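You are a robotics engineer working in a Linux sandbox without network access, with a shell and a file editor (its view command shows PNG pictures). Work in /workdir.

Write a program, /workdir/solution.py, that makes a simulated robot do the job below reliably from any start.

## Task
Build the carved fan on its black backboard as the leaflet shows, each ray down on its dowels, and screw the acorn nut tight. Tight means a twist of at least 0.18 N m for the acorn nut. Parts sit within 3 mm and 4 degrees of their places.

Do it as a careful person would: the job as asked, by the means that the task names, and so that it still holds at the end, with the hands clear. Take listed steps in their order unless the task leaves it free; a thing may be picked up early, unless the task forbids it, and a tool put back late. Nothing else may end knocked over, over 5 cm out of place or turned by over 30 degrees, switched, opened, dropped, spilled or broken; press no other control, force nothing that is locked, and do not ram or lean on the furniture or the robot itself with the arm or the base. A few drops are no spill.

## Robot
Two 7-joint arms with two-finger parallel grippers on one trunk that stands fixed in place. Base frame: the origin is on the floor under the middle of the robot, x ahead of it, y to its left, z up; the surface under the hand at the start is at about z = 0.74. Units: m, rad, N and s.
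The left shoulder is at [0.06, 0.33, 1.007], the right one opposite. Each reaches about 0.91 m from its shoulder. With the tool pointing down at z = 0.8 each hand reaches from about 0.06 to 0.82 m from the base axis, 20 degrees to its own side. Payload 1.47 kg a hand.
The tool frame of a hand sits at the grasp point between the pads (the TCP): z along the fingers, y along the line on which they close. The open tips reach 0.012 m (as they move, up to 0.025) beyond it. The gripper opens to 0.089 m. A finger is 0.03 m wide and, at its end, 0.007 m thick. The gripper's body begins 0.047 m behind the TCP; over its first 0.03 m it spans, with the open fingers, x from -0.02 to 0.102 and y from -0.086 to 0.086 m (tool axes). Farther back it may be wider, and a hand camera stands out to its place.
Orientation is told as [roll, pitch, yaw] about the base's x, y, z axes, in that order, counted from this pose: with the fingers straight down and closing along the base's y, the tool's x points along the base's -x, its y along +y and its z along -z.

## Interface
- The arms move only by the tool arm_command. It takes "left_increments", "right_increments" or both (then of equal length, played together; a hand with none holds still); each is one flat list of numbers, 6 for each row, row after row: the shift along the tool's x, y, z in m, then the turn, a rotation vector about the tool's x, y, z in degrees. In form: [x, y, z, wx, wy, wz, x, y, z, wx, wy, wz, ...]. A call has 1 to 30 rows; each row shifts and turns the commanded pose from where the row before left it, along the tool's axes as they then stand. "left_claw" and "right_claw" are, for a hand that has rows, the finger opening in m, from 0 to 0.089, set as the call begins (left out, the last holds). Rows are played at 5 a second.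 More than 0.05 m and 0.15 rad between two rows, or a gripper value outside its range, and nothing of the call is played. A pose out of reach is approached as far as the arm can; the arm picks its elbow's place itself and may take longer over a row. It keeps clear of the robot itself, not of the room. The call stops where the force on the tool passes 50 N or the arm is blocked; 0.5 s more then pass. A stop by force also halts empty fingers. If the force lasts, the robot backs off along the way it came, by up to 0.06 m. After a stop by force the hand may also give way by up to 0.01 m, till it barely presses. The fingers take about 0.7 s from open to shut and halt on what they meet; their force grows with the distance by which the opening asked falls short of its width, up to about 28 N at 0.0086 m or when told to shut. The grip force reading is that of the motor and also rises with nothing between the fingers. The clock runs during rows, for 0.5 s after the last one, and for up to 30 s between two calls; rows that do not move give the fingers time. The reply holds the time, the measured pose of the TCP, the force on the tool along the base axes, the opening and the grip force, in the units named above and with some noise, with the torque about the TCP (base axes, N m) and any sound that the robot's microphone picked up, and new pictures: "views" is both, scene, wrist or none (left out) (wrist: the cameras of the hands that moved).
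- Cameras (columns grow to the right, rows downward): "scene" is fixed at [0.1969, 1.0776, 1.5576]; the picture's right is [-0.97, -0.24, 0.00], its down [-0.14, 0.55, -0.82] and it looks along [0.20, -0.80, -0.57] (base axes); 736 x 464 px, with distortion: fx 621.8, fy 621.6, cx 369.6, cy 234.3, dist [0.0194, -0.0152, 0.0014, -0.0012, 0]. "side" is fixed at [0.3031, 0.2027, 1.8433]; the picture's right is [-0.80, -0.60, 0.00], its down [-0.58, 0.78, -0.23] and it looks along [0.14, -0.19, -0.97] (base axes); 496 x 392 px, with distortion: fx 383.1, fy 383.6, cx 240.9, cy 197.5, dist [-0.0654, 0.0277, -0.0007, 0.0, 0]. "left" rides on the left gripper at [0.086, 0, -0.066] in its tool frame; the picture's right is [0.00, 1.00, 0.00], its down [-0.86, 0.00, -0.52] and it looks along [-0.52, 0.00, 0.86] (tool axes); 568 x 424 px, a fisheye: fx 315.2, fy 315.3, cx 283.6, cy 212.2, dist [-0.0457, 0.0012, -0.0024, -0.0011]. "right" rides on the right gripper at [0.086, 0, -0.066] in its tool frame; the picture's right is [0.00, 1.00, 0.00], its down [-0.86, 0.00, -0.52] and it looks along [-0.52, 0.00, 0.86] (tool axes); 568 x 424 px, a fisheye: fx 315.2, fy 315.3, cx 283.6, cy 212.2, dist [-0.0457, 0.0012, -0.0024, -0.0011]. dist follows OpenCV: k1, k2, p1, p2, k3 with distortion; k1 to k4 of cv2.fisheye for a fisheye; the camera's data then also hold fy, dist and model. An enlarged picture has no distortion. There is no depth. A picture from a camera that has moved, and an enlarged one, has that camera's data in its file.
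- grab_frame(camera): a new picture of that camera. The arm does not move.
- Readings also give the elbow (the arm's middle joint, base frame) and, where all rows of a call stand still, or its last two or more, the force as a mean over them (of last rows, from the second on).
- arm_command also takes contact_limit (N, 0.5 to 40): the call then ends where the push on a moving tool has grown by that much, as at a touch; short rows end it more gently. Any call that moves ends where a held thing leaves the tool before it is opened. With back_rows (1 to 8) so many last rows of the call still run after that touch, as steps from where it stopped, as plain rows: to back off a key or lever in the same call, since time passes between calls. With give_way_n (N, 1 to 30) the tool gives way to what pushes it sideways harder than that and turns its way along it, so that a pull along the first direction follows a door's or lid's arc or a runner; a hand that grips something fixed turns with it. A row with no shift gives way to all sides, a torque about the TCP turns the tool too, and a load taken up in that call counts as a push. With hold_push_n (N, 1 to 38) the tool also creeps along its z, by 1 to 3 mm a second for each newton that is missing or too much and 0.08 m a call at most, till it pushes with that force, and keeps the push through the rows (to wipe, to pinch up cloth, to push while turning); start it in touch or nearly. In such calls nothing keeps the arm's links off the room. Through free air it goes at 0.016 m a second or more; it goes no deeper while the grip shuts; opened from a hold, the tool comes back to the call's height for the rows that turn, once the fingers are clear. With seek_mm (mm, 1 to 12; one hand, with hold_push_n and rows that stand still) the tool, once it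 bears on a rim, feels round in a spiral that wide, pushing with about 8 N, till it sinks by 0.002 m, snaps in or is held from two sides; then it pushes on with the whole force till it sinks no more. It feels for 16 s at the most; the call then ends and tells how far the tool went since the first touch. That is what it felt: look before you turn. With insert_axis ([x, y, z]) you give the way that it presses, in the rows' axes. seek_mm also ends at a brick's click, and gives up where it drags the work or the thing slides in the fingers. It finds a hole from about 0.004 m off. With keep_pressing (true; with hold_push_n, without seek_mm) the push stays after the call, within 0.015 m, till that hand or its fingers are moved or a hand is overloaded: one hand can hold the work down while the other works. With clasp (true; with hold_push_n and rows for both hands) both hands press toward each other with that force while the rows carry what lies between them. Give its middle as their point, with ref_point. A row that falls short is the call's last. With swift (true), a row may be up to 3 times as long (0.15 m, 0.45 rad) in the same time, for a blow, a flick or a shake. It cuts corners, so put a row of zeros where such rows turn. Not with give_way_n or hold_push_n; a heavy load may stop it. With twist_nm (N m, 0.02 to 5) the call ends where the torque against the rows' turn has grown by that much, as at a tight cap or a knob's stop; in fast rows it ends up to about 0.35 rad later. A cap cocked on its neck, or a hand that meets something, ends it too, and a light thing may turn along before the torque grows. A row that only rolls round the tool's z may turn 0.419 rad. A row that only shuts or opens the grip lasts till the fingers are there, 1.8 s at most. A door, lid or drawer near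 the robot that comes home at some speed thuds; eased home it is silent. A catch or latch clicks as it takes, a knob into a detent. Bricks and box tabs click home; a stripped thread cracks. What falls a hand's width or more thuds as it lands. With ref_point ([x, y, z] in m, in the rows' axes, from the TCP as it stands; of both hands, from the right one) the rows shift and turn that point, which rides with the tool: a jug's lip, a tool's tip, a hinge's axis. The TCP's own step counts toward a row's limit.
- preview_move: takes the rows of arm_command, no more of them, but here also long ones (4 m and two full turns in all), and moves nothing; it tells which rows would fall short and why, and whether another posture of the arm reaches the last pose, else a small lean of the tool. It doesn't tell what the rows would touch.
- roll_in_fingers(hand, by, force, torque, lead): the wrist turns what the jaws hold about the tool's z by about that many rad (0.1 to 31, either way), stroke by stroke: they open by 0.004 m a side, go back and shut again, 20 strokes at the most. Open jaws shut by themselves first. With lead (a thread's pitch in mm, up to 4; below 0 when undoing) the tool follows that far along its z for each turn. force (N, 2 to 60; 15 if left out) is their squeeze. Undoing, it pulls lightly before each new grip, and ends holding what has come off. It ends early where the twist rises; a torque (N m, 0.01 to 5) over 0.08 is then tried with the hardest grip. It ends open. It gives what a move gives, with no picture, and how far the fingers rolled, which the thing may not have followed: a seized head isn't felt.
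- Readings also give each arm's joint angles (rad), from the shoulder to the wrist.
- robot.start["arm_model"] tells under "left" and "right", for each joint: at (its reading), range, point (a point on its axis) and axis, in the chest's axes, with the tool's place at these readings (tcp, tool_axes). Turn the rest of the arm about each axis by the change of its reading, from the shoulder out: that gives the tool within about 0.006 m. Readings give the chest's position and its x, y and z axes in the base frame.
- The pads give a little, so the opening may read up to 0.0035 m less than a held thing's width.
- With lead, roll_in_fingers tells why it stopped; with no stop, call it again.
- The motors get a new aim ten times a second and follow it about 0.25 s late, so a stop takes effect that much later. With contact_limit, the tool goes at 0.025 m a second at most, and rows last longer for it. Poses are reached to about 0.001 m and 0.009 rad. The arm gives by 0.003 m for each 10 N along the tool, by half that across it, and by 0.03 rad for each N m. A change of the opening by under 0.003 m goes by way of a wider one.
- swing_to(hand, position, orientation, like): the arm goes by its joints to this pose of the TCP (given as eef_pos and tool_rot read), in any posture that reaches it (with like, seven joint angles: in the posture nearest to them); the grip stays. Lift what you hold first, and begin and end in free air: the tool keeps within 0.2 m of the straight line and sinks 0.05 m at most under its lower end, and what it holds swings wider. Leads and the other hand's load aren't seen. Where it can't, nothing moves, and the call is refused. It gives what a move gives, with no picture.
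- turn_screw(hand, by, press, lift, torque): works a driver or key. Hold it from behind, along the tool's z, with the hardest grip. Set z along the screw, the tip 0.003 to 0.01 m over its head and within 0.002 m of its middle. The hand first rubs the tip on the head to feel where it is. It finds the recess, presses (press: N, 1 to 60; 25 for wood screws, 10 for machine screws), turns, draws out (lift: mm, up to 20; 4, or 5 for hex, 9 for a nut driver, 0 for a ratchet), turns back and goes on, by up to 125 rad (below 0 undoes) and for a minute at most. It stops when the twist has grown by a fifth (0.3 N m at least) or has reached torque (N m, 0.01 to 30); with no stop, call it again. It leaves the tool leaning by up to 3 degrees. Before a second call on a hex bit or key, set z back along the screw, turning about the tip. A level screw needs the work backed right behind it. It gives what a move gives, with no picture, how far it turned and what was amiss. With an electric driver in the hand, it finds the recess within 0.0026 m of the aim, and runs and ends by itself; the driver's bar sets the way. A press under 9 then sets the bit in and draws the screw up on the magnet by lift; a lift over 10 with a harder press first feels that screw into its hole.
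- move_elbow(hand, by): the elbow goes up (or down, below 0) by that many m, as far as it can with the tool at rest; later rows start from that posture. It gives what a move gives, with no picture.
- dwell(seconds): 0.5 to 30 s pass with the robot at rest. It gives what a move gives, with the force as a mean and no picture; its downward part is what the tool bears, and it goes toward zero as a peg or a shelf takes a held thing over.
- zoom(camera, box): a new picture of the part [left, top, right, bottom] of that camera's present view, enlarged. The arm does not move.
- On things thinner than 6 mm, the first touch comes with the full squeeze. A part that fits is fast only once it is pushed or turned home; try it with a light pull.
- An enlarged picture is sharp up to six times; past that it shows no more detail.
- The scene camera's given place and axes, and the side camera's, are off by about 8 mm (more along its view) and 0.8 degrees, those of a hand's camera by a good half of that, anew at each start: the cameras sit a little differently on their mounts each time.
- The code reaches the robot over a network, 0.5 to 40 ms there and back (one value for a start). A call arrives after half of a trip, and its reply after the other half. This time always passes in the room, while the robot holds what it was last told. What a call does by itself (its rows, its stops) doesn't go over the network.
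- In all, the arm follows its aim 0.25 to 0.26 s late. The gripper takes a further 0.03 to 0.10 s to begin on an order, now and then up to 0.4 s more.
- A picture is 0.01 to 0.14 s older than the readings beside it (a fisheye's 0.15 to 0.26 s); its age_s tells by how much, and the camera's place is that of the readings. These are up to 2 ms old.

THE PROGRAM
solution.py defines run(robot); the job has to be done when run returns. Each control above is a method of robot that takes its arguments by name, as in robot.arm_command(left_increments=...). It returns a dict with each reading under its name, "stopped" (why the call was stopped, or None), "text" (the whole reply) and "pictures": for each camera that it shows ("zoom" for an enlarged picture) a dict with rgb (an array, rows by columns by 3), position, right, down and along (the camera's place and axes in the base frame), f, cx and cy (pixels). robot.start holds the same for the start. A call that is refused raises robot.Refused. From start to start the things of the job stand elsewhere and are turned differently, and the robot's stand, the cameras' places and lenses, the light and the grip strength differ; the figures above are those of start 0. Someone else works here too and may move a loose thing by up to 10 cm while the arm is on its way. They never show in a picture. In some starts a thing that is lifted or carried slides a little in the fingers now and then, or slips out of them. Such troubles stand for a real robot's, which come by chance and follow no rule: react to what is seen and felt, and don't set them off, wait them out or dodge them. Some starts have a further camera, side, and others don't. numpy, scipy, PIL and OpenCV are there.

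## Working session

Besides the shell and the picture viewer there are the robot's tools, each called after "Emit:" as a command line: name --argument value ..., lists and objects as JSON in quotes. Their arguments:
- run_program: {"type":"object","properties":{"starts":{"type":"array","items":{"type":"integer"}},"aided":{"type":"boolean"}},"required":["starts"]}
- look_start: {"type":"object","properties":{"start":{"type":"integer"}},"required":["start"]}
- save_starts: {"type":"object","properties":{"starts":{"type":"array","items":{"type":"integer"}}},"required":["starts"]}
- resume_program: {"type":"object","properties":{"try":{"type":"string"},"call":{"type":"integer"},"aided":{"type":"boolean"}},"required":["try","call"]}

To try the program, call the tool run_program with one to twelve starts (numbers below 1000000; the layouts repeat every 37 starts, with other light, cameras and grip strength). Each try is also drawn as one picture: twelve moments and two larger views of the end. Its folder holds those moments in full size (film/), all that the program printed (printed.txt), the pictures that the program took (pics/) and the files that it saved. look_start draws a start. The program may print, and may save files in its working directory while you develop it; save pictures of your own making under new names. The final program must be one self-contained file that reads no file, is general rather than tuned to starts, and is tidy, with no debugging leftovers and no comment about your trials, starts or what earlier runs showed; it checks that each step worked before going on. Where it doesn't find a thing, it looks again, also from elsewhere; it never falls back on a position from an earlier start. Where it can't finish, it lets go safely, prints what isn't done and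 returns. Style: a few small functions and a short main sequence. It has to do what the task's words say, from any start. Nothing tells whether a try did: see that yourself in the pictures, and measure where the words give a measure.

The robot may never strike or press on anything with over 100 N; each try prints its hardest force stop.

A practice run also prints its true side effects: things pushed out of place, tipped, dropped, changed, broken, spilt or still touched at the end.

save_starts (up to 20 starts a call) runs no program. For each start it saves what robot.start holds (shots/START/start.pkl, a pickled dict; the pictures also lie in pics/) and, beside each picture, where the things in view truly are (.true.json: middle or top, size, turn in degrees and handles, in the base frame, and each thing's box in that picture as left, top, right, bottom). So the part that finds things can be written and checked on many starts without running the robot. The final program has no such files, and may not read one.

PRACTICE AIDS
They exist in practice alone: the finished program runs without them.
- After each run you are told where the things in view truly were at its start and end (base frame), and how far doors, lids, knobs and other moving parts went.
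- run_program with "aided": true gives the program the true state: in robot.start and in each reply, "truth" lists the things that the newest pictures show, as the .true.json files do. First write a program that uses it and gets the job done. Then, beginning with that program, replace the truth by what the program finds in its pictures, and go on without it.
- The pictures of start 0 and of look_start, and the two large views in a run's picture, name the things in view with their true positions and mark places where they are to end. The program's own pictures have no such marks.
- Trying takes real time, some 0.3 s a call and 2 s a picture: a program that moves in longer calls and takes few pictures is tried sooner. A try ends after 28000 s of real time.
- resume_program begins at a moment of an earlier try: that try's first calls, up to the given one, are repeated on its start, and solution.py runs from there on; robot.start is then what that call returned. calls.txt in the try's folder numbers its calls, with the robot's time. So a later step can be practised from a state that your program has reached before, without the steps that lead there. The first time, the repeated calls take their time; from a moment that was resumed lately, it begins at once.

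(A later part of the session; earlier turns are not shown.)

```bash
cd /workdir && cat src/a_geometry.py src/b_vision.py
```

```text
"""Build the carved fan: thirteen rays on their dowels, the hub, then the acorn nut.

The hand cameras find everything by fitting the outlines of the known shapes to their pictures.
Poses are 4 x 4 matrices in metres. The frames of the board, the rays and the hub have their
origin at the fan's pivot, z up from the face that they meet on and x along the (middle) ray.
"""
import itertools
import time
from contextlib import suppress
from dataclasses import dataclass, replace

import cv2
import numpy as np
from scipy.optimize import linear_sum_assignment
from scipy.spatial.transform import Rotation

MM = 0.001
DEG = np.pi / 180
TABLE = 0.74


class Trouble(Exception):
    """A step that could not be done."""


# ---------------------------------------------------------------- geometry

def shift(x=0.0, y=0.0, z=0.0):
    pose = np.eye(4)
    pose[:3, 3] = x, y, z
    return pose


def turn(x=0.0, y=0.0, z=0.0):
    pose = np.eye(4)
    pose[:3, :3] = cv2.Rodrigues(np.array([x, y, z], float))[0]
    return pose


def inverse(pose):
    return np.linalg.inv(pose)


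def apply(pose, points):
    return np.asarray(points) @ pose[:3, :3].T + pose[:3, 3]


def rotation_vector(pose):
    return Rotation.from_matrix(pose[:3, :3]).as_rotvec()


def heading(vector):
    return np.arctan2(vector[1], vector[0])


def norm(vectors):
    return np.linalg.norm(vectors, axis=-1)


def lifted(pose, height):
    return shift(z=height) @ pose


def nudged(pose, change, centre):
    """The pose, shifted and turned along its own axes about one of its points."""
    return pose @ shift(*(centre + change[:3])) @ turn(*change[3:6]) @ shift(*-centre)


def ring(radius, z, x=0.0, y=0.0, corners=24):
    angle = np.arange(corners) * 2 * np.pi / corners
    return np.c_[x + radius * np.cos(angle), y + radius * np.sin(angle), np.full(corners, z)]


def slab(outline, bottom, top, rounding):
    """The corners of a convex plate with a rounded upper edge; outline(inset) gives its plan."""
    layers = [(0.9, bottom), (0, bottom + 0.9), (0, top - rounding), (0.3 * rounding, top - 0.3 * rounding),
              (rounding, top)]
    return np.vstack([np.insert(outline(inset), 2, z, axis=1) for inset, z in layers])


def half_round(length, half_width, back):
    def outline(inset):
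        angle = np.linspace(-90, 90, 49) * DEG
        arc = np.c_[(length - inset) * np.cos(angle), (half_width - inset) * np.sin(angle)]
        return np.vstack([arc, [[inset - back, half_width - inset], [inset - back, inset - half_width]]])
    return outline


def petal(end, half_width, slope):
    def outline(inset):
        angle = np.linspace(-90, 90, 9) * DEG
        half, root = half_width - inset, 36 + inset
        arc = np.c_[end - half_width + half * np.cos(angle), half * np.sin(angle)]
        side = np.array([[half_width / slope, half], [root, root * slope - inset]])
        return np.vstack([arc, side, side[::-1] * [1, -1]])
    return outline


def peg(x, y, top, length):
    return np.vstack([ring(1.8, top, x, y), ring(3, top - 1.35, x, y), ring(3, top - length, x, y)])


# ---------------------------------------------------------------- the kit (sizes in mm)

@dataclass(eq=False)
class Kind:
    name: str
    solid: np.ndarray            # corners of its convex body
    holes: np.ndarray            # middles of the holes' upper rims
    grips: np.ndarray            # where along x the fingers may take it, the best place first
    width: float                 # between the fingers there
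    level: float = 0.0           # of its underside above the board, once in place

    def __post_init__(self):
        self.upright = self      # the kind that it is when it lies the right way up
        self.frame = np.eye(4)   # that kind's frame in its own
        self.rest = np.eye(4)    # the pose in which it is set down to come to lie that way
        self.solid, self.grips = self.solid * MM, np.array(self.grips) * MM
        self.holes = np.reshape(self.holes, (-1, 3)) * MM
        self.width, self.level = self.width * MM, self.level * MM
        self.centre = (self.solid.min(0) + self.solid.max(0)) / 2
        self.height = self.solid[:, 2].max()
        self.marks = self.holes if len(self.holes) else np.zeros((1, 3))


def lower_ray(name, end):
    grips = [x for x in (126, 134, 118, 142, 150) if x < end - 12]
    return Kind(name, slab(petal(end, 14, 0.122), 0, 14, 1.6), [[70, 0, 13.85], [end - 22, 0, 12]], grips, 28)


def upper_ray(name, end):
    grips = [x for x in (117, 124, 110, 132, 140) if x < end - 11]
    return Kind(name, slab(petal(end, 17.1, 0.1494), 0, 14, 1.6), [[64, 0, 13.7], [end / 2 + 26, 0, 12]], grips, 34, 14)


def upset(ray, roll, width, tipping):
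    """A ray that has rolled over. Let go with the given tipping, it falls with its carved face up."""
    def grounded(pose):
        body = apply(pose, ray.solid)
        return shift(0, -body[:, 1].mean(), -body[:, 2].min()) @ pose
    rolled = grounded(turn(x=roll * DEG))
    kind = Kind(ray.name, apply(rolled, ray.solid) / MM, [], ray.grips / MM, width)
    kind.upright, kind.frame, kind.rest = ray, rolled, grounded(tipping) @ inverse(rolled)
    return kind


SHORTEST, SHORT = lower_ray("shortest walnut ray", 150), lower_ray("short walnut ray", 164)
LONG, LONGEST = lower_ray("long walnut ray", 178), lower_ray("longest walnut ray", 192)
SHORT_LIME, LONG_LIME = upper_ray("short lime ray", 136), upper_ray("long lime ray", 164)
CHERRY = upper_ray("middle cherry ray", 150)
HUB = Kind("hub", slab(half_round(49, 49, 5), 0, 13, 2),
           [[6, -23, 13], [6, 23, 13], [20, 0, 13]], [22], 54, 28)
NUT_PROFILE = [(12.75, 0), (13.65, 11.3), (13.75, 18.2), (12.45, 22.4), (9.3, 27.3), (4.8, 30.8), (1, 32.5)]
NUT = Kind("acorn nut", np.vstack([ring(*level) for level in NUT_PROFILE]), [], [0], 27.6, 41)
RAYS = [SHORTEST, SHORT, LONG, LONGEST, SHORT_LIME, CHERRY, LONG_LIME]
PLATES = RAYS + [HUB]
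ON_TIP = shift(36 * MM) @ turn(y=-77 * DEG) @ shift(-36 * MM)
UPSET = {ray: [upset(ray, 90, 14, turn(x=50 * DEG)), upset(ray, -90, 14, turn(x=-50 * DEG)),
               upset(ray, 180, ray.width / MM, ON_TIP)] for ray in RAYS}
HOLE_RADIUS = 3.5 * MM
STUD, STUD_TOP = 20 * MM, 47.7 * MM
THREAD_PITCH = 1.0               # mm
BOARD_THICKNESS = 20 * MM
BOARD_PLATE = slab(half_round(202.7, 157.7, 19.8), -20, 0, 2.5) * MM
BOARD_CENTRE = np.array([80, 0, 0]) * MM
BOSS = slab(half_round(32, 32, 5), 0, 27, 1) * MM


@dataclass(eq=False)
class Slot:
    kind: Kind
    angle: float = 0.0
    filled: bool = False

    def __post_init__(self):
        self.pose = turn(z=self.angle * DEG) @ shift(STUD * (self.kind is NUT), 0, self.kind.level)

    def pegs(self):
        """The dowels that stand in this place, as convex bodies in the board's frame."""
        if self.kind is NUT:
            return [peg(STUD / MM, 0, STUD_TOP / MM, 7) * MM]
        tops = (9, 9) if self.kind is HUB else (9, 11.5)
        return [apply(self.pose, peg(*hole[:2] / MM, top, 7) * MM) for hole, top in zip(self.kind.holes, tops)]

    def offset(self, board, pose):
        """How far a part at some pose is beside this place, and how far above it."""
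        off = apply(inverse(board @ self.pose) @ pose, self.kind.marks) - self.kind.marks
        return norm(off[:, :2]).max(), off[:, 2].max()


def leaflet():
    """The places to fill, step by step."""
    def mirrored(*pairs):
        return [Slot(kind, side * angle) for kind, angle in pairs for side in (1, -1)]
    return [mirrored((SHORTEST, 78), (SHORT, 52)),
            mirrored((LONG, 26)) + [Slot(LONGEST)],
            mirrored((SHORT_LIME, 65), (CHERRY, 39), (LONG_LIME, 13)),
            [Slot(HUB)],
            [Slot(NUT)]]


# ---------------------------------------------------------------- pictures

def tip_depth(opening):
    """How far the fingertips reach beyond the tool point."""
    return np.interp(opening, [0.03, 0.045, 0.055, 0.07, 0.089], [0.025, 0.024, 0.022, 0.0187, 0.0125])


def finger_bodies(opening):
    """Convex bodies round the fingers and their links, in the tool's frame."""
    half, tip = opening / 2, tip_depth(opening)
    pad = itertools.product((-0.0155, 0.0155), (half - 0.0003, half + 0.009), (tip + 0.0005, tip - 0.04))
    link = [*itertools.product((-0.016, 0.016), (half + 0.002, half + 0.013), [tip - 0.012]),
            *itertools.product((-0.021, 0.021), (half + 0.002, half + 0.026), [tip - 0.036]),
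            *itertools.product((-0.021, 0.021), (0.012, half + 0.042), [-0.047])]
    return [np.array(body) * [1, side, 1] for body in (list(pad), link) for side in (1, -1)]


class View:
    """A picture of a hand camera, free of distortion."""

    def __init__(self, picture, arm):
        self.arm, self.opening = arm, arm.opening
        self.rgb, self.f = picture["rgb"], picture["f"]
        self.centre = np.array([picture["cx"], picture["cy"] - 0.4])
        self.stated = camera_pose(picture)
        self.tool = self.stated @ inverse(arm.stated_mount)
        self.blind = np.zeros(self.rgb.shape[:2], np.uint8)
        if "dist" in picture:
            self.straighten(picture)
        self.rgb = self.rgb.astype(np.float32)
        for body in finger_bodies(self.opening):
            self.paint(self.blind, apply(inverse(arm.mount), body), 1)
        self.blind[:2], self.blind[-2:], self.blind[:, :2], self.blind[:, -2:] = 1, 1, 1, 1

    def straighten(self, picture):
        lens = np.array([[self.f, 0, picture["cx"]], [0, picture["fy"], picture["cy"]], [0, 0, 1]])
        size = int(2.9 * self.f), int(1.8 * self.f)
        self.centre = np.array(size) / 2
        maps = cv2.fisheye.initUndistortRectifyMap(lens, np.array(picture["dist"]), np.eye(3), self.matrix(),
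                                                   size, cv2.CV_32FC1)
        self.blind = cv2.remap(self.blind, *maps, cv2.INTER_NEAREST, borderValue=1)
        self.blind[np.hypot(maps[0] - picture["cx"], maps[1] - picture["cy"]) > 0.95 * self.f] = 1
        self.rgb = cv2.remap(self.rgb, *maps, cv2.INTER_CUBIC)

    @property
    def pose(self):
        return self.tool @ self.arm.mount

    def matrix(self):
        return np.array([[self.f, 0, self.centre[0]], [0, self.f, self.centre[1]], [0, 0, 1]])

    def pixels(self, seen):
        """Pixels of points that are given in the camera's frame."""
        return seen[..., :2] / np.maximum(seen[..., 2:], 0.01) * self.f + self.centre

    def paint(self, canvas, seen, value):
        hull = cv2.convexHull(np.round(self.pixels(seen)).astype(np.int32))
        cv2.fillConvexPoly(canvas, hull, float(value))

    def plan(self, corner, size, pixel, z):
        """The picture laid onto a level plane: its colours, and where they can be trusted."""
        grid = np.array([[pixel, 0, corner[0]], [0, pixel, corner[1]], [0, 0, z], [0, 0, 1]])
        warp = self.matrix() @ inverse(self.pose)[:3] @ grid
        rgb = cv2.warpPerspective(self.rgb, warp, size, flags=cv2.WARP_INVERSE_MAP | cv2.INTER_LINEAR)
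        blind = cv2.warpPerspective(self.blind, warp, size, flags=cv2.WARP_INVERSE_MAP | cv2.INTER_NEAREST,
                                    borderValue=1)
        columns, rows = np.meshgrid(np.arange(size[0]), np.arange(size[1]))
        ahead = warp[2, 0] * columns + warp[2, 1] * rows + warp[2, 2] > 0.02
        return rgb, (blind == 0) & ahead


def camera_pose(picture):
    pose = shift(*picture["position"])
    pose[:3, :3] = Rotation.from_matrix(np.c_[picture["right"], picture["down"], picture["along"]]).as_matrix()
    return pose


def disc(size):
    return cv2.getStructuringElement(cv2.MORPH_ELLIPSE, (size, size))


def sample(image, pixels, outside=0):
    """The image's values at a table of pixels."""
    pixels = np.atleast_3d(pixels).astype(np.float32)
    mode = cv2.INTER_LINEAR if image.ndim == 3 else cv2.INTER_NEAREST
    return cv2.remap(image, pixels[..., 0], pixels[..., 1], mode, borderValue=outside)


# ---------------------------------------------------------------- fitting outlines to pictures

UNSEEN = 0.55                    # what holes count for where none are in sight


@dataclass
class Edge:
    """A closed outline of a model: that of a convex body, or the rim of a hole."""
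    corners: np.ndarray
    contrast: int = 0            # 1: lighter inside, -1: darker inside, 0: either
    weight: float = 1.0
    spacing: float = 2 * MM      # of the places where it is sought
    span: float = 1.0            # how far from its place it may be sought
    hole: bool = False
    cover: float = 0.0           # it is hidden by bodies that stand higher than this
    floor: float = -1.0          # below this height the body goes on and shows no edge


@dataclass
class Fit:
    change: np.ndarray
    outline: float               # share of the visible outlines that the pictures bear out
    holes: float                 # the same for the holes' rims
    count: int                   # places where an edge was found
    pose: np.ndarray = None

    @property
    def merit(self):
        return self.outline + self.holes

    @property
    def good(self):
        return self.outline > 0.5 and self.holes > 0.5 and self.count > 25


def part_edges(kind, pose=np.eye(4), weight=1.0):
    """A part's outline and the rims of its holes on both faces."""
    body = apply(pose, kind.solid)
    top, spacing = body[:, 2].max(), (1 if kind is NUT else 2) * MM
    rims = [rim for x, y, z in kind.upright.holes for rim in (ring(HOLE_RADIUS, z, x, y), ring(HOLE_RADIUS, 0, x, y)[::-1])]
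    return [Edge(body, 0, weight, spacing, cover=top),
            *(Edge(apply(pose @ kind.frame, rim), -1, weight, 0.9 * MM, 4 * MM, True, top) for rim in rims)]


def board_edges(slots):
    """The board's outline, the dowels that are still bare and the parts that are on it."""
    edges = [Edge(BOARD_PLATE, -1, 0.5, 5 * MM), Edge(BOSS, 1, 0.6, span=3 * MM, cover=BOSS[:, 2].max())]
    for slot in slots:
        if slot.filled:
            edges += part_edges(slot.kind, slot.pose, 0.4)[:1]
        else:
            on_boss = slot.kind in (HUB, NUT)
            edges += [Edge(body, 1 - on_boss, 1 - 0.4 * on_boss, 1.2 * MM, 3 * MM,
                           cover=body[:, 2].max(), floor=body[:, 2].min() + MM) for body in slot.pegs()]
    return edges


def outline_points(edge, view, to_camera):
    """Model points along an edge's silhouette, and the silhouette's outward normals in the picture."""
    seen = apply(to_camera, edge.corners)
    pixels = view.pixels(seen)
    hull = cv2.convexHull(pixels.astype(np.float32), returnPoints=False).ravel()
    hull = np.r_[hull, hull[0]]
    sides = np.diff(pixels[hull], axis=0)
    lengths = norm(sides) + 1e-9
    ends = np.r_[0, np.cumsum(lengths)]
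    step = max(1.5, edge.spacing * view.f / norm(seen.mean(0)), ends[-1] / 400)
    along = np.arange(step / 2, ends[-1], step)
    side = np.searchsorted(ends, along) - 1
    share = (along - ends[side]) / lengths[side]
    near, far = seen[hull[side], 2], seen[hull[side + 1], 2]
    share = (share * near / (share * near + (1 - share) * far))[:, None]
    points = edge.corners[hull[side]] * (1 - share) + edge.corners[hull[side + 1]] * share
    return points, np.c_[sides[side, 1], -sides[side, 0]] / lengths[side, None]


def facing(seen):
    """How squarely a camera looks onto a flat outline that runs anticlockwise; below 0 from behind."""
    normal = np.cross(seen[1] - seen[0], seen[2] - seen[1])
    return -normal @ seen.mean(0) / norm(normal) / norm(seen.mean(0))


def visible_points(edges, view, to_camera, span, hidden_by):
    """One row for each place where an edge should show: point, normal, contrast, weight, hole."""
    heights = np.zeros_like(view.blind)
    for edge in sorted((edge for edge in edges if not edge.hole), key=lambda edge: edge.cover):
        view.paint(heights, apply(to_camera, edge.corners), edge.cover / MM)
    for body in hidden_by:
        view.paint(heights, apply(inverse(view.pose), body), 255)
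    heights = cv2.dilate(np.maximum(heights, 255 * view.blind), np.ones((5, 5)))
    rows = []
    for edge in edges:
        if edge.span >= span and (not edge.hole or facing(apply(to_camera, edge.corners)) > 0.35):
            points, normals = outline_points(edge, view, to_camera)
            marks = np.tile([edge.contrast, edge.weight, edge.hole, edge.cover], (len(points), 1))
            rows.append(np.c_[points, normals, marks][points[:, 2] > edge.floor])
    rows = np.vstack(rows)
    seen = apply(to_camera, rows[:, :3])
    shown = sample(heights, view.pixels(seen)[None], 255)[0] <= rows[:, 8] / MM + 1
    return rows[shown & (seen[:, 2] > 0.03), :8]


def nearest_edges(view, pixels, normals, contrast, spans):
    """How far along each normal the best edge lies (in pixels), and whether there is one."""
    reach = np.ceil(spans.max()) + 2
    offsets = np.arange(-reach, reach + 0.1, 0.5)
    lines = pixels[:, None] + offsets[:, None] * normals[:, None]
    aside = normals[:, None, ::-1] * [0.7, -0.7]
    colours = (sample(view.rgb, lines + aside) + sample(view.rgb, lines - aside)) / 2
    slope, offsets = colours[:, 2:] - colours[:, :-2], offsets[1:-1]
    strength = norm(slope) / np.sqrt(3)
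    strength[contrast[:, None] * slope.sum(2) > 0] = 0
    strength[sample(view.blind, lines[:, 1:-1], 1) > 0] = 0
    relative = strength / np.sqrt(colours[:, 1:-1].mean(2) + 10)
    peak = (strength >= np.roll(strength, 1, 1)) & (strength >= np.roll(strength, -1, 1))
    distance = abs(offsets) / spans[:, None]
    merit = np.sqrt(relative) * np.exp(-0.7 * distance ** 2) * peak * (distance <= 1) * (relative > 0.3)
    best, each = merit.argmax(1), np.arange(len(pixels))
    crest = np.clip(strength - 0.6 * strength[each, best, None], 0, None)
    crest *= abs(offsets - offsets[best, None]) < 1.6
    return crest @ offsets / (crest.sum(1) + 1e-9), merit[each, best] > 0


def match_edges(edges, view, to_camera, span, hidden_by):
    """The visible model points, each with its edge in the picture and the size of a pixel there."""
    rows = visible_points(edges, view, to_camera, span, hidden_by)
    if len(rows) == 0:
        return rows, np.zeros((0, 2)), np.zeros(0), np.zeros(0, bool)
    seen = apply(to_camera, rows[:, :3])
    pixels, pixel = view.pixels(seen), seen[:, 2] / view.f
    offsets, found = nearest_edges(view, pixels, rows[:, 3:5], rows[:, 5], np.maximum(span / pixel, 1.6))
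    return rows, pixels + offsets[:, None] * rows[:, 3:5], pixel, found


def fit_edges(edges, views, to_camera, spread, spans, hidden_by=()):
    """The change that lays a model best on the pictures' edges.

    to_camera(change, view) places the model, spread is the likely size of each entry of the
    change and spans (mm) are the ever smaller distances over which edges are sought.
    """
    change, spread = np.zeros(len(spread)), np.asarray(spread, float)
    for span in np.array(spans) * MM:
        matches = [match_edges(edges, view, to_camera(change, view), span, hidden_by) for view in views]
        rows, _, pixel, found = (np.concatenate(column) for column in zip(*matches))

        def misses(trial):
            return np.concatenate([((view.pixels(apply(to_camera(trial, view), row[:, :3])) - goal)
                                    * row[:, 3:5]).sum(1) * size
                                   for view, (row, goal, size, _) in zip(views, matches)])

        noise = np.maximum(span / 4, 0.4 * pixel)
        slopes = np.array([misses(change + 1e-5 * axis) for axis in np.eye(len(change))])
        slopes = (slopes - misses(change)).T / 1e-5 * spread
        for _ in range(4):
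            miss = misses(change)
            weights = found * rows[:, 6] / (noise ** 2 + miss ** 2) / 6
            normal = slopes.T @ (slopes * weights[:, None]) + np.eye(len(change))
            change = change - spread * np.linalg.solve(normal, slopes.T @ (weights * miss) + change / spread)
    hit, hole = found & (abs(misses(change)) < np.maximum(0.5 * MM, pixel)), rows[:, 7] > 0
    outline = hit[~hole].mean() if (~hole).sum() > 8 else 0
    return Fit(change, outline, hit[hole].mean() if hole.sum() > 8 else UNSEEN, int(hit.sum()))


def fit_pose(edges, views, pose, centre, spread, spans, hidden_by=()):
    """A model's pose in the room, refined from a guess; spread holds three mm and three degrees."""
    def to_camera(change, view):
        return inverse(view.pose) @ nudged(pose, change, centre)
    fit = fit_edges(edges, views, to_camera, np.multiply(spread, [MM] * 3 + [DEG] * 3), spans, hidden_by)
    fit.pose = nudged(pose, fit.change, centre)
    return fit


def find_board(views):
    """The rough pose of the dark half-round that shows best in any of the pictures."""
    pixel, half, best = 4 * MM, 36, (0.0, None)
    rim = half_round(0.203, 0.158, 0.02)
    for view in views:
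        corner = view.pose[:2, 3] - 0.6
        rgb, seen = view.plan(corner, (300, 300), pixel, TABLE + BOARD_THICKNESS)
        if not seen.any():
            continue
        light = np.log(rgb.mean(2) + 10)
        dark = np.clip((np.percentile(light[seen], 80) - light - 0.65) / 0.3, -1, 1) * seen
        for angle in np.arange(0, 360, 5) * DEG:
            pose = turn(z=angle) @ shift(*-BOARD_CENTRE)
            pattern = np.zeros((2 * half + 21, 2 * half + 21), np.float32)
            for inset, value in ((-0.014, -1), (-0.002, 0), (0.002, 1), (0.012, 0.15)):
                corners = apply(pose, np.insert(rim(inset), 2, 0, axis=1))[:, :2] / pixel + half + 10
                cv2.fillConvexPoly(pattern, np.round(corners).astype(np.int32), value)
            score = cv2.filter2D(dark.astype(np.float32), -1, pattern / abs(pattern).sum(),
                                 borderType=cv2.BORDER_CONSTANT)
            _, peak, _, place = cv2.minMaxLoc(score)
            if peak > best[0]:
                best = peak, shift(*(corner + np.array(place) * pixel), TABLE + BOARD_THICKNESS) @ pose
    return best
```

```bash
cd /workdir && cat src/b_vision2.py src/c_arm.py
```

```text
SCATTER = np.array([2 * MM, 4 * MM, 7 * MM, 8 * DEG, 5 * DEG, 1.5 * DEG])


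@dataclass(eq=False)
class Part:
    kind: Kind
    pose: np.ndarray
    merit: float = 0.0           # how well it was seen

    @property
    def place(self):
        return apply(self.pose, self.kind.centre)

    @property
    def body(self):
        return apply(self.pose, self.kind.solid)


def peaks(image, least, apart):
    """Where an image has local maxima, the highest first."""
    rows, columns = np.nonzero((image > least) & (image == cv2.dilate(image, np.ones((apart, apart)))))
    return np.c_[columns, rows][np.argsort(-image[rows, columns])]


def rim_probes(kind):
    """Places just inside and just outside a part's plan."""
    corners = cv2.convexHull(kind.solid[:, :2].astype(np.float32))[:, 0]
    corners = np.vstack([corners, corners[0]])
    ends = np.r_[0, np.cumsum(norm(np.diff(corners, axis=0)))]
    x, y = (np.interp(np.arange(40) / 40 * ends[-1], ends, column) for column in corners.T)
    outward = np.c_[np.roll(y, -1) - np.roll(y, 1), np.roll(x, 1) - np.roll(x, -1), 0 * x]
    return np.c_[x, y, 0 * x] + np.multiply.outer([-3 * MM, 7 * MM], outward / norm(outward)[:, None])


def plate_guesses(rgb, seen):
    """Rays and hubs that pairs of holes suggest in a plan of 1 mm a pixel."""
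    light = cv2.GaussianBlur(np.log(rgb.mean(2) + 20), None, 1.3)
    around = cv2.erode(light, cv2.circle(np.zeros((11, 11), np.uint8), (5, 5), 5, 1))
    spots = np.insert(peaks(cv2.blur(around - light, (3, 3)) * seen, 0.02, 7)[:80] * MM, 2, 0, axis=1)
    colours, guesses = np.log(cv2.blur(rgb, (3, 3)) + 10), []
    for kind in PLATES:
        (first, second), probes = kind.holes[:2] * [1, 1, 0], rim_probes(kind)
        misfit = abs(norm(spots[:, None] - spots) - norm(second - first))
        for a, b in zip(*np.nonzero(misfit < 0.03 * norm(second - first) + 3.5 * MM)):
            angle = heading(spots[b] - spots[a]) - heading(second - first)
            pose = shift(*(spots[a] + spots[b]) / 2) @ turn(z=angle) @ shift(*-(first + second) / 2)
            inside, outside = sample(colours, apply(pose, probes)[..., :2] / MM)
            wood = np.median(inside, 0)
            merit = (norm(inside - wood) < 0.5).mean() * np.minimum(norm(outside - wood) / 0.2, 1).mean()
            if merit > 0.35 and wood[0] > wood[2] + 0.05:
                guesses.append(Part(kind, pose, merit - 20 * misfit[a, b]))
    return sorted(guesses, key=lambda part: -part.merit)[:50]


def nut_guesses(rgb, seen):
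    """Nuts that round red spots suggest in such a plan."""
    red = cv2.GaussianBlur(np.log((rgb[..., 0] + 5) / (rgb[..., 1] + 5)), None, 2.0)
    inside = cv2.erode(red, disc(15))
    ring_kernel = cv2.circle(np.zeros((53, 53), np.float32), (26, 26), 25, 1)
    contrast = cv2.blur(inside, (7, 7)) - cv2.filter2D(red, -1, ring_kernel / ring_kernel.sum())
    return [Part(NUT, shift(*spot * MM)) for spot in peaks(contrast * seen, 0.15, 21)[:8]]


def edge_guesses(rgb, seen, kind):
    """Rays on edge that narrow rectangles suggest in such a plan."""
    colours = cv2.GaussianBlur(np.log(cv2.resize(rgb, None, None, 0.5, 0.5, cv2.INTER_AREA) + 20), None, 0.7)
    lines = ((cv2.Sobel(colours, -1, 1, 0) + 1j * cv2.Sobel(colours, -1, 0, 1)) ** 2).sum(2)
    lines *= cv2.erode(np.uint8(seen), disc(9))[::2, ::2] / (abs(lines) + 0.15)
    half, angles, scores = np.ptp(kind.solid, axis=0) / 2, np.arange(0, 180, 3) * DEG, []
    for angle in angles:
        corners = apply(turn(z=angle), half * [[1, 1, 0], [1, -1, 0], [-1, -1, 0], [-1, 1, 0]])[:, :2] / (2 * MM) + 45
        sides = np.int32(np.stack([corners, np.roll(corners, -1, 0)], 1).round())
        pattern = cv2.polylines(np.zeros((91, 91), np.float32), sides[::2], False, 1.5, 2)
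        pattern = cv2.polylines(pattern, sides[1::2], False, -1)
        scores.append(cv2.filter2D(np.float32((lines * np.exp(-2j * angle)).real), -1, pattern / abs(pattern).sum()))
    best, woody = angles[np.argmax(scores, 0)], colours[..., 0] > colours[..., 2] + 0.05
    return [Part(kind, shift(2 * x * MM, 2 * y * MM, -0.007) @ turn(z=best[y, x]) @ shift(*-kind.centre[:2]))
            for x, y in peaks(np.max(scores, 0) * woody, 0.45, 7)[:6]]


def fit_part(part, views, spread=(6, 6, 5, 10, 6, 8), spans=(6, 4, 2.5, 1.5, 1, 0.6)):
    return fit_pose(part_edges(part.kind), views, part.pose, part.kind.centre, spread, spans)


def postures(part):
    """The ways in which a part may rest: as it seems to, turned over, tipped or, for the nut, on its side."""
    if part.kind is NUT:
        lying = [turn(z=angle * DEG) @ turn(y=88 * DEG) for angle in range(0, 360, 20)]
        return [part.pose] + [shift(*part.place) @ way @ shift(*-NUT.centre) for way in [np.eye(4)] + lying]
    top = part.kind.centre + [0, 0, part.kind.height / 2]
    turned = [nudged(part.pose, np.r_[0, 0, 0, np.pi * axis], part.kind.centre) for axis in np.eye(3)]
    tipped = [nudged(part.pose, np.r_[0, 0, 0, roll * DEG, 0, 0], top) for roll in (22, -22, 44, -44)]
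    return [part.pose] + turned[:1 if part.kind in RAYS else 3 * (part.kind is not HUB)] + tipped


def best_fit(part, views, rounds):
    """The best of many fits: from each posture of a part, in later rounds from poses scattered round them."""
    best, chance = fit_part(part, views), np.random.default_rng(0)
    for count in range(rounds):
        for pose in postures(Part(part.kind, best.pose) if count % 2 else part):
            if best.merit > (1.45 if part.kind is NUT else 1.85):
                return best
            pose = nudged(pose, chance.normal(size=6) * SCATTER * (count > 0), part.kind.centre)
            best = max(best, fit_part(Part(part.kind, pose), views), key=lambda fit: fit.merit)
    return best


def flute(ray):
    """The corners of the hollow that is carved into a ray's face."""
    along = 57 * MM + np.array([0.2, 0.42, 0.64, 0.82, 0.955, 1]) * (ray.solid[:, 0].max() - 61.6 * MM)
    side = np.c_[along, np.array([0.34, 0.53, 0.655, 0.7, 0.5, 0]) * ray.width / 2, np.full(6, ray.height)]
    return np.vstack([side * [1, -1, 1], side[-2::-1]])


def carving(ray, pose, view):
    """How sharp a step in brightness a picture shows along the rim of that hollow."""
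    corners = flute(ray)
    sides = np.diff(corners, axis=0)
    across = np.cross(sides, [0, 0, 1]) / norm(sides)[:, None]
    lines = np.linspace(corners[:-1], corners[1:], 19)[2:-2, :, None] + np.arange(-9, 10)[:, None] * across[:, None] * MM / 4
    pixels = view.pixels(apply(inverse(view.pose) @ pose, lines))
    light = np.sqrt(sample(view.rgb, pixels.reshape(15, -1, 2)).mean((0, 2))).reshape(len(sides), -1)
    steps = light[:, 4:] - light[:, :-4]
    return np.median(abs(steps[:, 4:-4] - (steps[:, :-8] + steps[:, 8:]) / 2).max(1))


def as_it_lies(ray, pose, views):
    """The kind and the pose of a ray, by the side that is up and by where its carved face shows."""
    sides = [pose, nudged(pose, np.r_[0, 0, 0, np.pi, 0, 0], ray.centre)]
    squareness = np.array([[facing(apply(inverse(view.pose) @ side, flute(ray))) for view in views] for side in sides])
    front = squareness.max(1).argmax()
    carved = any(carving(ray, sides[front], view) > 0.21 for view, square in zip(views, squareness[front]) if square > 0.35)
    log("  face", squareness[front] * 10, np.array([carving(ray, sides[front], view) for view in views]) * 20)  #D
    pose = fit_part(Part(ray, sides[front if carved else 1 - front]), views, spans=(2.5, 1.5, 1, 0.6)).pose
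    return max(((kind, pose @ inverse(kind.frame)) for kind in [ray] + UPSET[ray]), key=lambda way: way[1][2, 2])


def overlap(first, second, share=0.3):
    """Whether two bodies, seen from above, have more than a share of the smaller one in common."""
    plans = [cv2.convexHull((body[:, :2] / MM).astype(np.float32)) for body in (first, second)]
    return cv2.intersectConvexConvex(*plans)[0] > share * min(map(cv2.contourArea, plans))


def distinct(parts):
    """The parts, without those that lie where a likelier one does."""
    kept = []
    for part in sorted(parts, key=lambda part: -part.merit):
        if not any(overlap(part.body, other.body) for other in kept):
            kept.append(part)
    return kept


def find_parts(view, middle, kinds, heights, expected, credible):
    """The parts of some kinds that a picture shows round a point, at about some heights over the table."""
    corner, guesses, found = middle[:2] - 0.25, list(expected), []
    for height in heights:
        plan = view.plan(corner, (500, 500), MM, TABLE + height + 0.014)
        on_edge = [guess for kind in kinds if kind.upright is not kind for guess in edge_guesses(*plan, kind)]
        guesses += [Part(guess.kind, shift(*corner, TABLE + height) @ guess.pose)
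                    for guess in plate_guesses(*plan) + nut_guesses(*plan) + on_edge if guess.kind in kinds]
    for guess in guesses:
        if not any(other.merit > 1.85 and overlap(guess.body, other.body) for other in found):
            fit = fit_part(guess, [view])
            if guess in expected or max(fit.outline, fit.holes) > 0.5:
                fit = best_fit(guess, [view], 24 if guess in expected else 1)
            part = Part(guess.kind, fit.pose, fit.merit)
            if fit.good and credible(part):
                found.append(part)
    return distinct(found)


# ---------------------------------------------------------------- the arms

FINGERS_DOWN = turn(y=np.pi)
WRIST_REACH = 0.636              # from the shoulder to the wrist, with the elbow still a little bent
MOST_LEAN = 54 * DEG
CARRY_HEIGHT = TABLE + 0.12
OPEN = 0.089
SETTLING = 0.4                   # seconds till a picture shows the arm at rest


class Arm:
    """One arm with its gripper and camera. It keeps track of the pose that it was last told."""

    def __init__(self, robot, side):
        self.robot, self.side, self.reading = robot, side, robot.start
        self.outward = 1 if side == "left" else -1
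        chest = np.eye(4)
        chest[:3, :3], chest[:3, 3] = np.transpose(robot.start["chest axes"]), robot.start["chest position"]
        self.shoulder = apply(chest, robot.start["arm_model"][side]["point"][1])
        self.aim = self.pose
        self.load = None             # the part in the fingers, with its pose in the tool's frame
        self.lens = robot.start["pictures"][side]
        self.mount = self.stated_mount = inverse(self.pose) @ camera_pose(self.lens)

    def read(self, name):
        return self.reading[f"{self.side}_{name}"]

    @property
    def pose(self):
        pose = shift(*self.read("eef_pos"))
        pose[:3, :3] = Rotation.from_euler("xyz", self.read("tool_rot")).as_matrix()
        return pose @ FINGERS_DOWN

    @property
    def opening(self):
        return self.read("width")

    @property
    def joints(self):
        return self.read("joint angles")

    @property
    def holding(self):
        return self.load is not None and abs(self.opening - self.load.kind.width) < 4 * MM

    def load_bodies(self):
        return [apply(self.pose, self.load.body)] if self.load else []

    def posed(self, point, lean, swivel):
        """A tool pose. It leans (outward, leftward) and swivels as seen from the shoulder;
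        at a swivel of pi the camera is on the far side, at 0 the last joint meets its stop."""
        bearing = turn(z=heading(point - self.shoulder))
        return shift(*point) @ bearing @ turn(lean[1], -lean[0], 0) @ turn(z=swivel) @ FINGERS_DOWN

    def stance(self, pose):
        """The lean and the swivel of a tool pose."""
        local = turn(z=-heading(pose[:3, 3] - self.shoulder)) @ pose
        lean = local[:2, 2] / np.sinc(np.arccos(np.clip(-local[2, 2], -1, 1)) / np.pi)
        upright = turn(-lean[1], lean[0], 0) @ local
        return lean, heading(-upright[:2, 0]) % (2 * np.pi)

    def strain(self, poses):
        """A cost for each tool pose, which grows toward the arm's limits and is infinite beyond them."""
        ahead, along, reach = poses[..., :3, 0], poses[..., :3, 2], poses[..., :3, 3] - self.shoulder
        flange = reach - 0.247 * along
        stretch = np.hypot((flange * along).sum(-1), norm(np.cross(flange, along)) - 0.076)
        facing = ahead[..., :2] + along[..., :2] * ahead[..., 2:] / (1.0001 - along[..., 2:])
        distance = norm(reach[..., :2])
        twist = np.arccos(np.clip((facing * reach[..., :2]).sum(-1) / distance, -1, 1)) / DEG
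        sideways = np.cross(reach, along)[..., 2] / distance
        cost = (np.maximum(stretch - 0.61, 0) * 40 + np.maximum(0.27 - stretch, 0) * 10
                + np.maximum(twist - 100, 0) / 40 + sideways ** 2)
        within = (0.18 < stretch) & (stretch < WRIST_REACH) & (distance > 0.22)
        return np.where(within & (twist < 145) & (along[..., 2] < -np.cos(MOST_LEAN)), cost, np.inf)

    def column_strain(self, poses):
        """The same for tool poses that are reached from above."""
        return np.maximum(self.strain(poses), self.strain(lifted(poses, 0.08)))

    def play(self, path, opening=None, **options):
        """Run through tool poses, one a row. Tells why the call stopped, if it did."""
        for first in range(0, len(path), 30):
            poses = [self.aim] + path[first:first + 30]
            steps = [inverse(a) @ b for a, b in zip(poses, poses[1:])]
            rows = np.concatenate([np.r_[step[:3, 3], rotation_vector(step) / DEG] for step in steps])
            options[f"{self.side}_increments"] = rows.tolist()
            if opening is not None:
                options[f"{self.side}_claw"] = float(opening)
            self.reading = self.robot.arm_command(**options)
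            self.aim = self.pose if self.reading["stopped"] else poses[-1]
            if self.reading["stopped"]:
                return self.reading["stopped"]
        return None

    def glide(self, goals, step, **options):
        """Go in straight lines from where the tool really is, by so many metres a row."""
        self.aim = self.pose
        ends = [self.aim, *goals]
        return self.play([pose for a, b in zip(ends, ends[1:]) for pose in line(a, b, step, b is goals[-1])], **options)

    def rise(self):
        self.play(line(self.aim, raised(self.aim), 0.02) if self.aim[2, 3] < CARRY_HEIGHT - MM else [])

    def travel(self, goal, **options):
        """Go up, across and down, turning the hand the way round that its last joint allows."""
        lean, swivel = self.stance(self.aim)
        joint = np.pi + self.outward * self.joints[6]
        swivel += 2 * np.pi * np.round((joint - swivel) / (2 * np.pi))
        first = np.r_[raised(self.aim)[:3, 3], lean, swivel]
        last = np.r_[raised(goal)[:3, 3], *self.stance(goal)]
        if self.load:
            first[2] = max(first[2], last[2])

        def at(share):
            state = first + share * (last - first)
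            return self.posed(state[:3], state[3:5], state[5])

        probes = [at(share) for share in np.linspace(0, 1, 21)]
        rows = 20 * max(norm(rotation_vector(inverse(a) @ b)) for a, b in zip(probes, probes[1:])) / 0.14
        rows = max(rows, norm(last[:3] - first[:3]) / 0.045)
        path = line(self.aim, at(0), 0.02) + [at(share) for share in shares(rows, True)]
        stopped = self.play(path + line(at(1), goal, 0.015, True), **options)
        if not stopped and gap(self.pose, goal) > 8 * MM:
            log("short of", self.side, goal[:3, 3], self.pose[:3, 3], gap(self.pose, goal), self.joints)  #D
            self.aim = self.pose
            return "the arm fell short"
        return stopped

    def squeeze(self, opening):
        self.play([self.aim], opening)

    def roll(self, by, twist):
        """Screw what stands between the fingers down by so many rad. Tells whether the twist was reached."""
        self.reading = self.robot.roll_in_fingers(hand=self.side, by=by, lead=THREAD_PITCH, torque=twist)
        self.aim = self.pose
        return "torque asked" in (self.reading["stopped"] or "")

    def look(self):
        time.sleep(SETTLING)
        return View(self.robot.grab_frame(camera=self.side)["pictures"][self.side], self)

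    def zoom(self, points):
        """An enlarged picture round some points of the room."""
        seen = apply(inverse(self.pose @ self.mount), points)
        off_axis = np.arctan2(norm(seen[:, :2]), seen[:, 2])
        pixels = seen[:, :2] * (self.lens["f"] * off_axis / (norm(seen[:, :2]) + 1e-9))[:, None]
        limit = np.array(self.lens["rgb"].shape[1::-1]) * [0.36, 0.45]
        low, high = np.clip(pixels.min(0) - 12, -limit, limit - 60), np.clip(pixels.max(0) + 12, 60 - limit, limit)
        box = np.r_[low, high] + [self.lens["cx"], self.lens["cy"]] * 2
        time.sleep(SETTLING)
        return View(self.robot.zoom(camera=self.side, box=box.round().tolist())["pictures"]["zoom"], self)

    def viewpoint(self, target, distance, swivel, slant, across):
        """The easiest tool pose from which the camera sees a point clear of the fingers, at about
        this swivel and with about this slant along some level axes; None if there is none."""
        sight = self.mount[:3, :3] @ [0, -np.sin(12 * DEG), np.cos(12 * DEG)]
        options = []
        for change, outward, aside in itertools.product((0, -30, 30, -60, 60), range(-20, 51, 10), range(-30, 31, 15)):
            pose = self.posed(target, np.array([outward, aside]) * DEG, swivel + change * DEG)
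            pose = pose @ shift(*-(self.mount[:3, 3] + distance * sight))
            seen_at = np.arcsin(norm(across @ pose[:3, :3] @ sight))
            if pose[2, 3] > CARRY_HEIGHT - 0.01:
                cost = abs(seen_at - slant) / DEG / 7 + abs(change) / 30 + np.hypot(outward, aside) / 60
                options.append((cost + self.strain(pose), pose))
        cost, pose = min(options, key=lambda option: option[0], default=(np.inf, None))
        return pose if cost < np.inf else None

    def park(self):
        """Wait on the arm's own side, well above the work."""
        point = self.shoulder + [0.31, 0.13 * self.outward, 0.0]
        if norm(self.aim[:3, 3] - point) > 0.02:
            self.travel(self.posed(point, (0, 0), np.clip(self.stance(self.aim)[1], 120 * DEG, 240 * DEG)))

    def unwind(self):
        """Swing back to the plain posture if the elbow has wandered toward the joints' stops."""
        if abs(self.joints[2]) > 0.75 and not self.load:
            self.park()
            like = [-self.outward * heading(self.pose[:3, 3] - self.shoulder), self.joints[1], 0, self.joints[3],
                    0, self.joints[5], self.outward * (self.stance(self.pose)[1] - np.pi)]
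            with suppress(self.robot.Refused):
                self.reading = self.robot.swing_to(hand=self.side, position=self.read("eef_pos"),
                                                   orientation=self.read("tool_rot"), like=np.array(like).tolist())
            self.aim = self.pose


def shares(rows, ease):
    """How much of a way is done after each row; eased, the last rows grow short."""
    rows = max(1, int(np.ceil(rows)))
    return [row / rows for row in range(1, rows)] + [1 - rest / rows for rest in (0.4, 0.1) if ease] + [1.0]


def line(first, last, step, ease=False):
    """The poses on the straight way between two, at most so many metres apart."""
    way, rotation = last[:3, 3] - first[:3, 3], rotation_vector(inverse(first) @ last)
    rows = max(norm(way) / step, norm(rotation) / min(0.14, 10 * step))
    return [shift(*way * share) @ first @ turn(*rotation * share) for share in shares(rows, ease) if rows > 1e-3]


def raised(pose):
    return lifted(pose, max(CARRY_HEIGHT - pose[2, 3], 0))


def gap(first, last):
    """How far two poses are apart; a turn counts as the way that it makes at 5 cm."""
    return norm(first[:3, 3] - last[:3, 3]) + 0.05 * norm(rotation_vector(inverse(first) @ last))
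```

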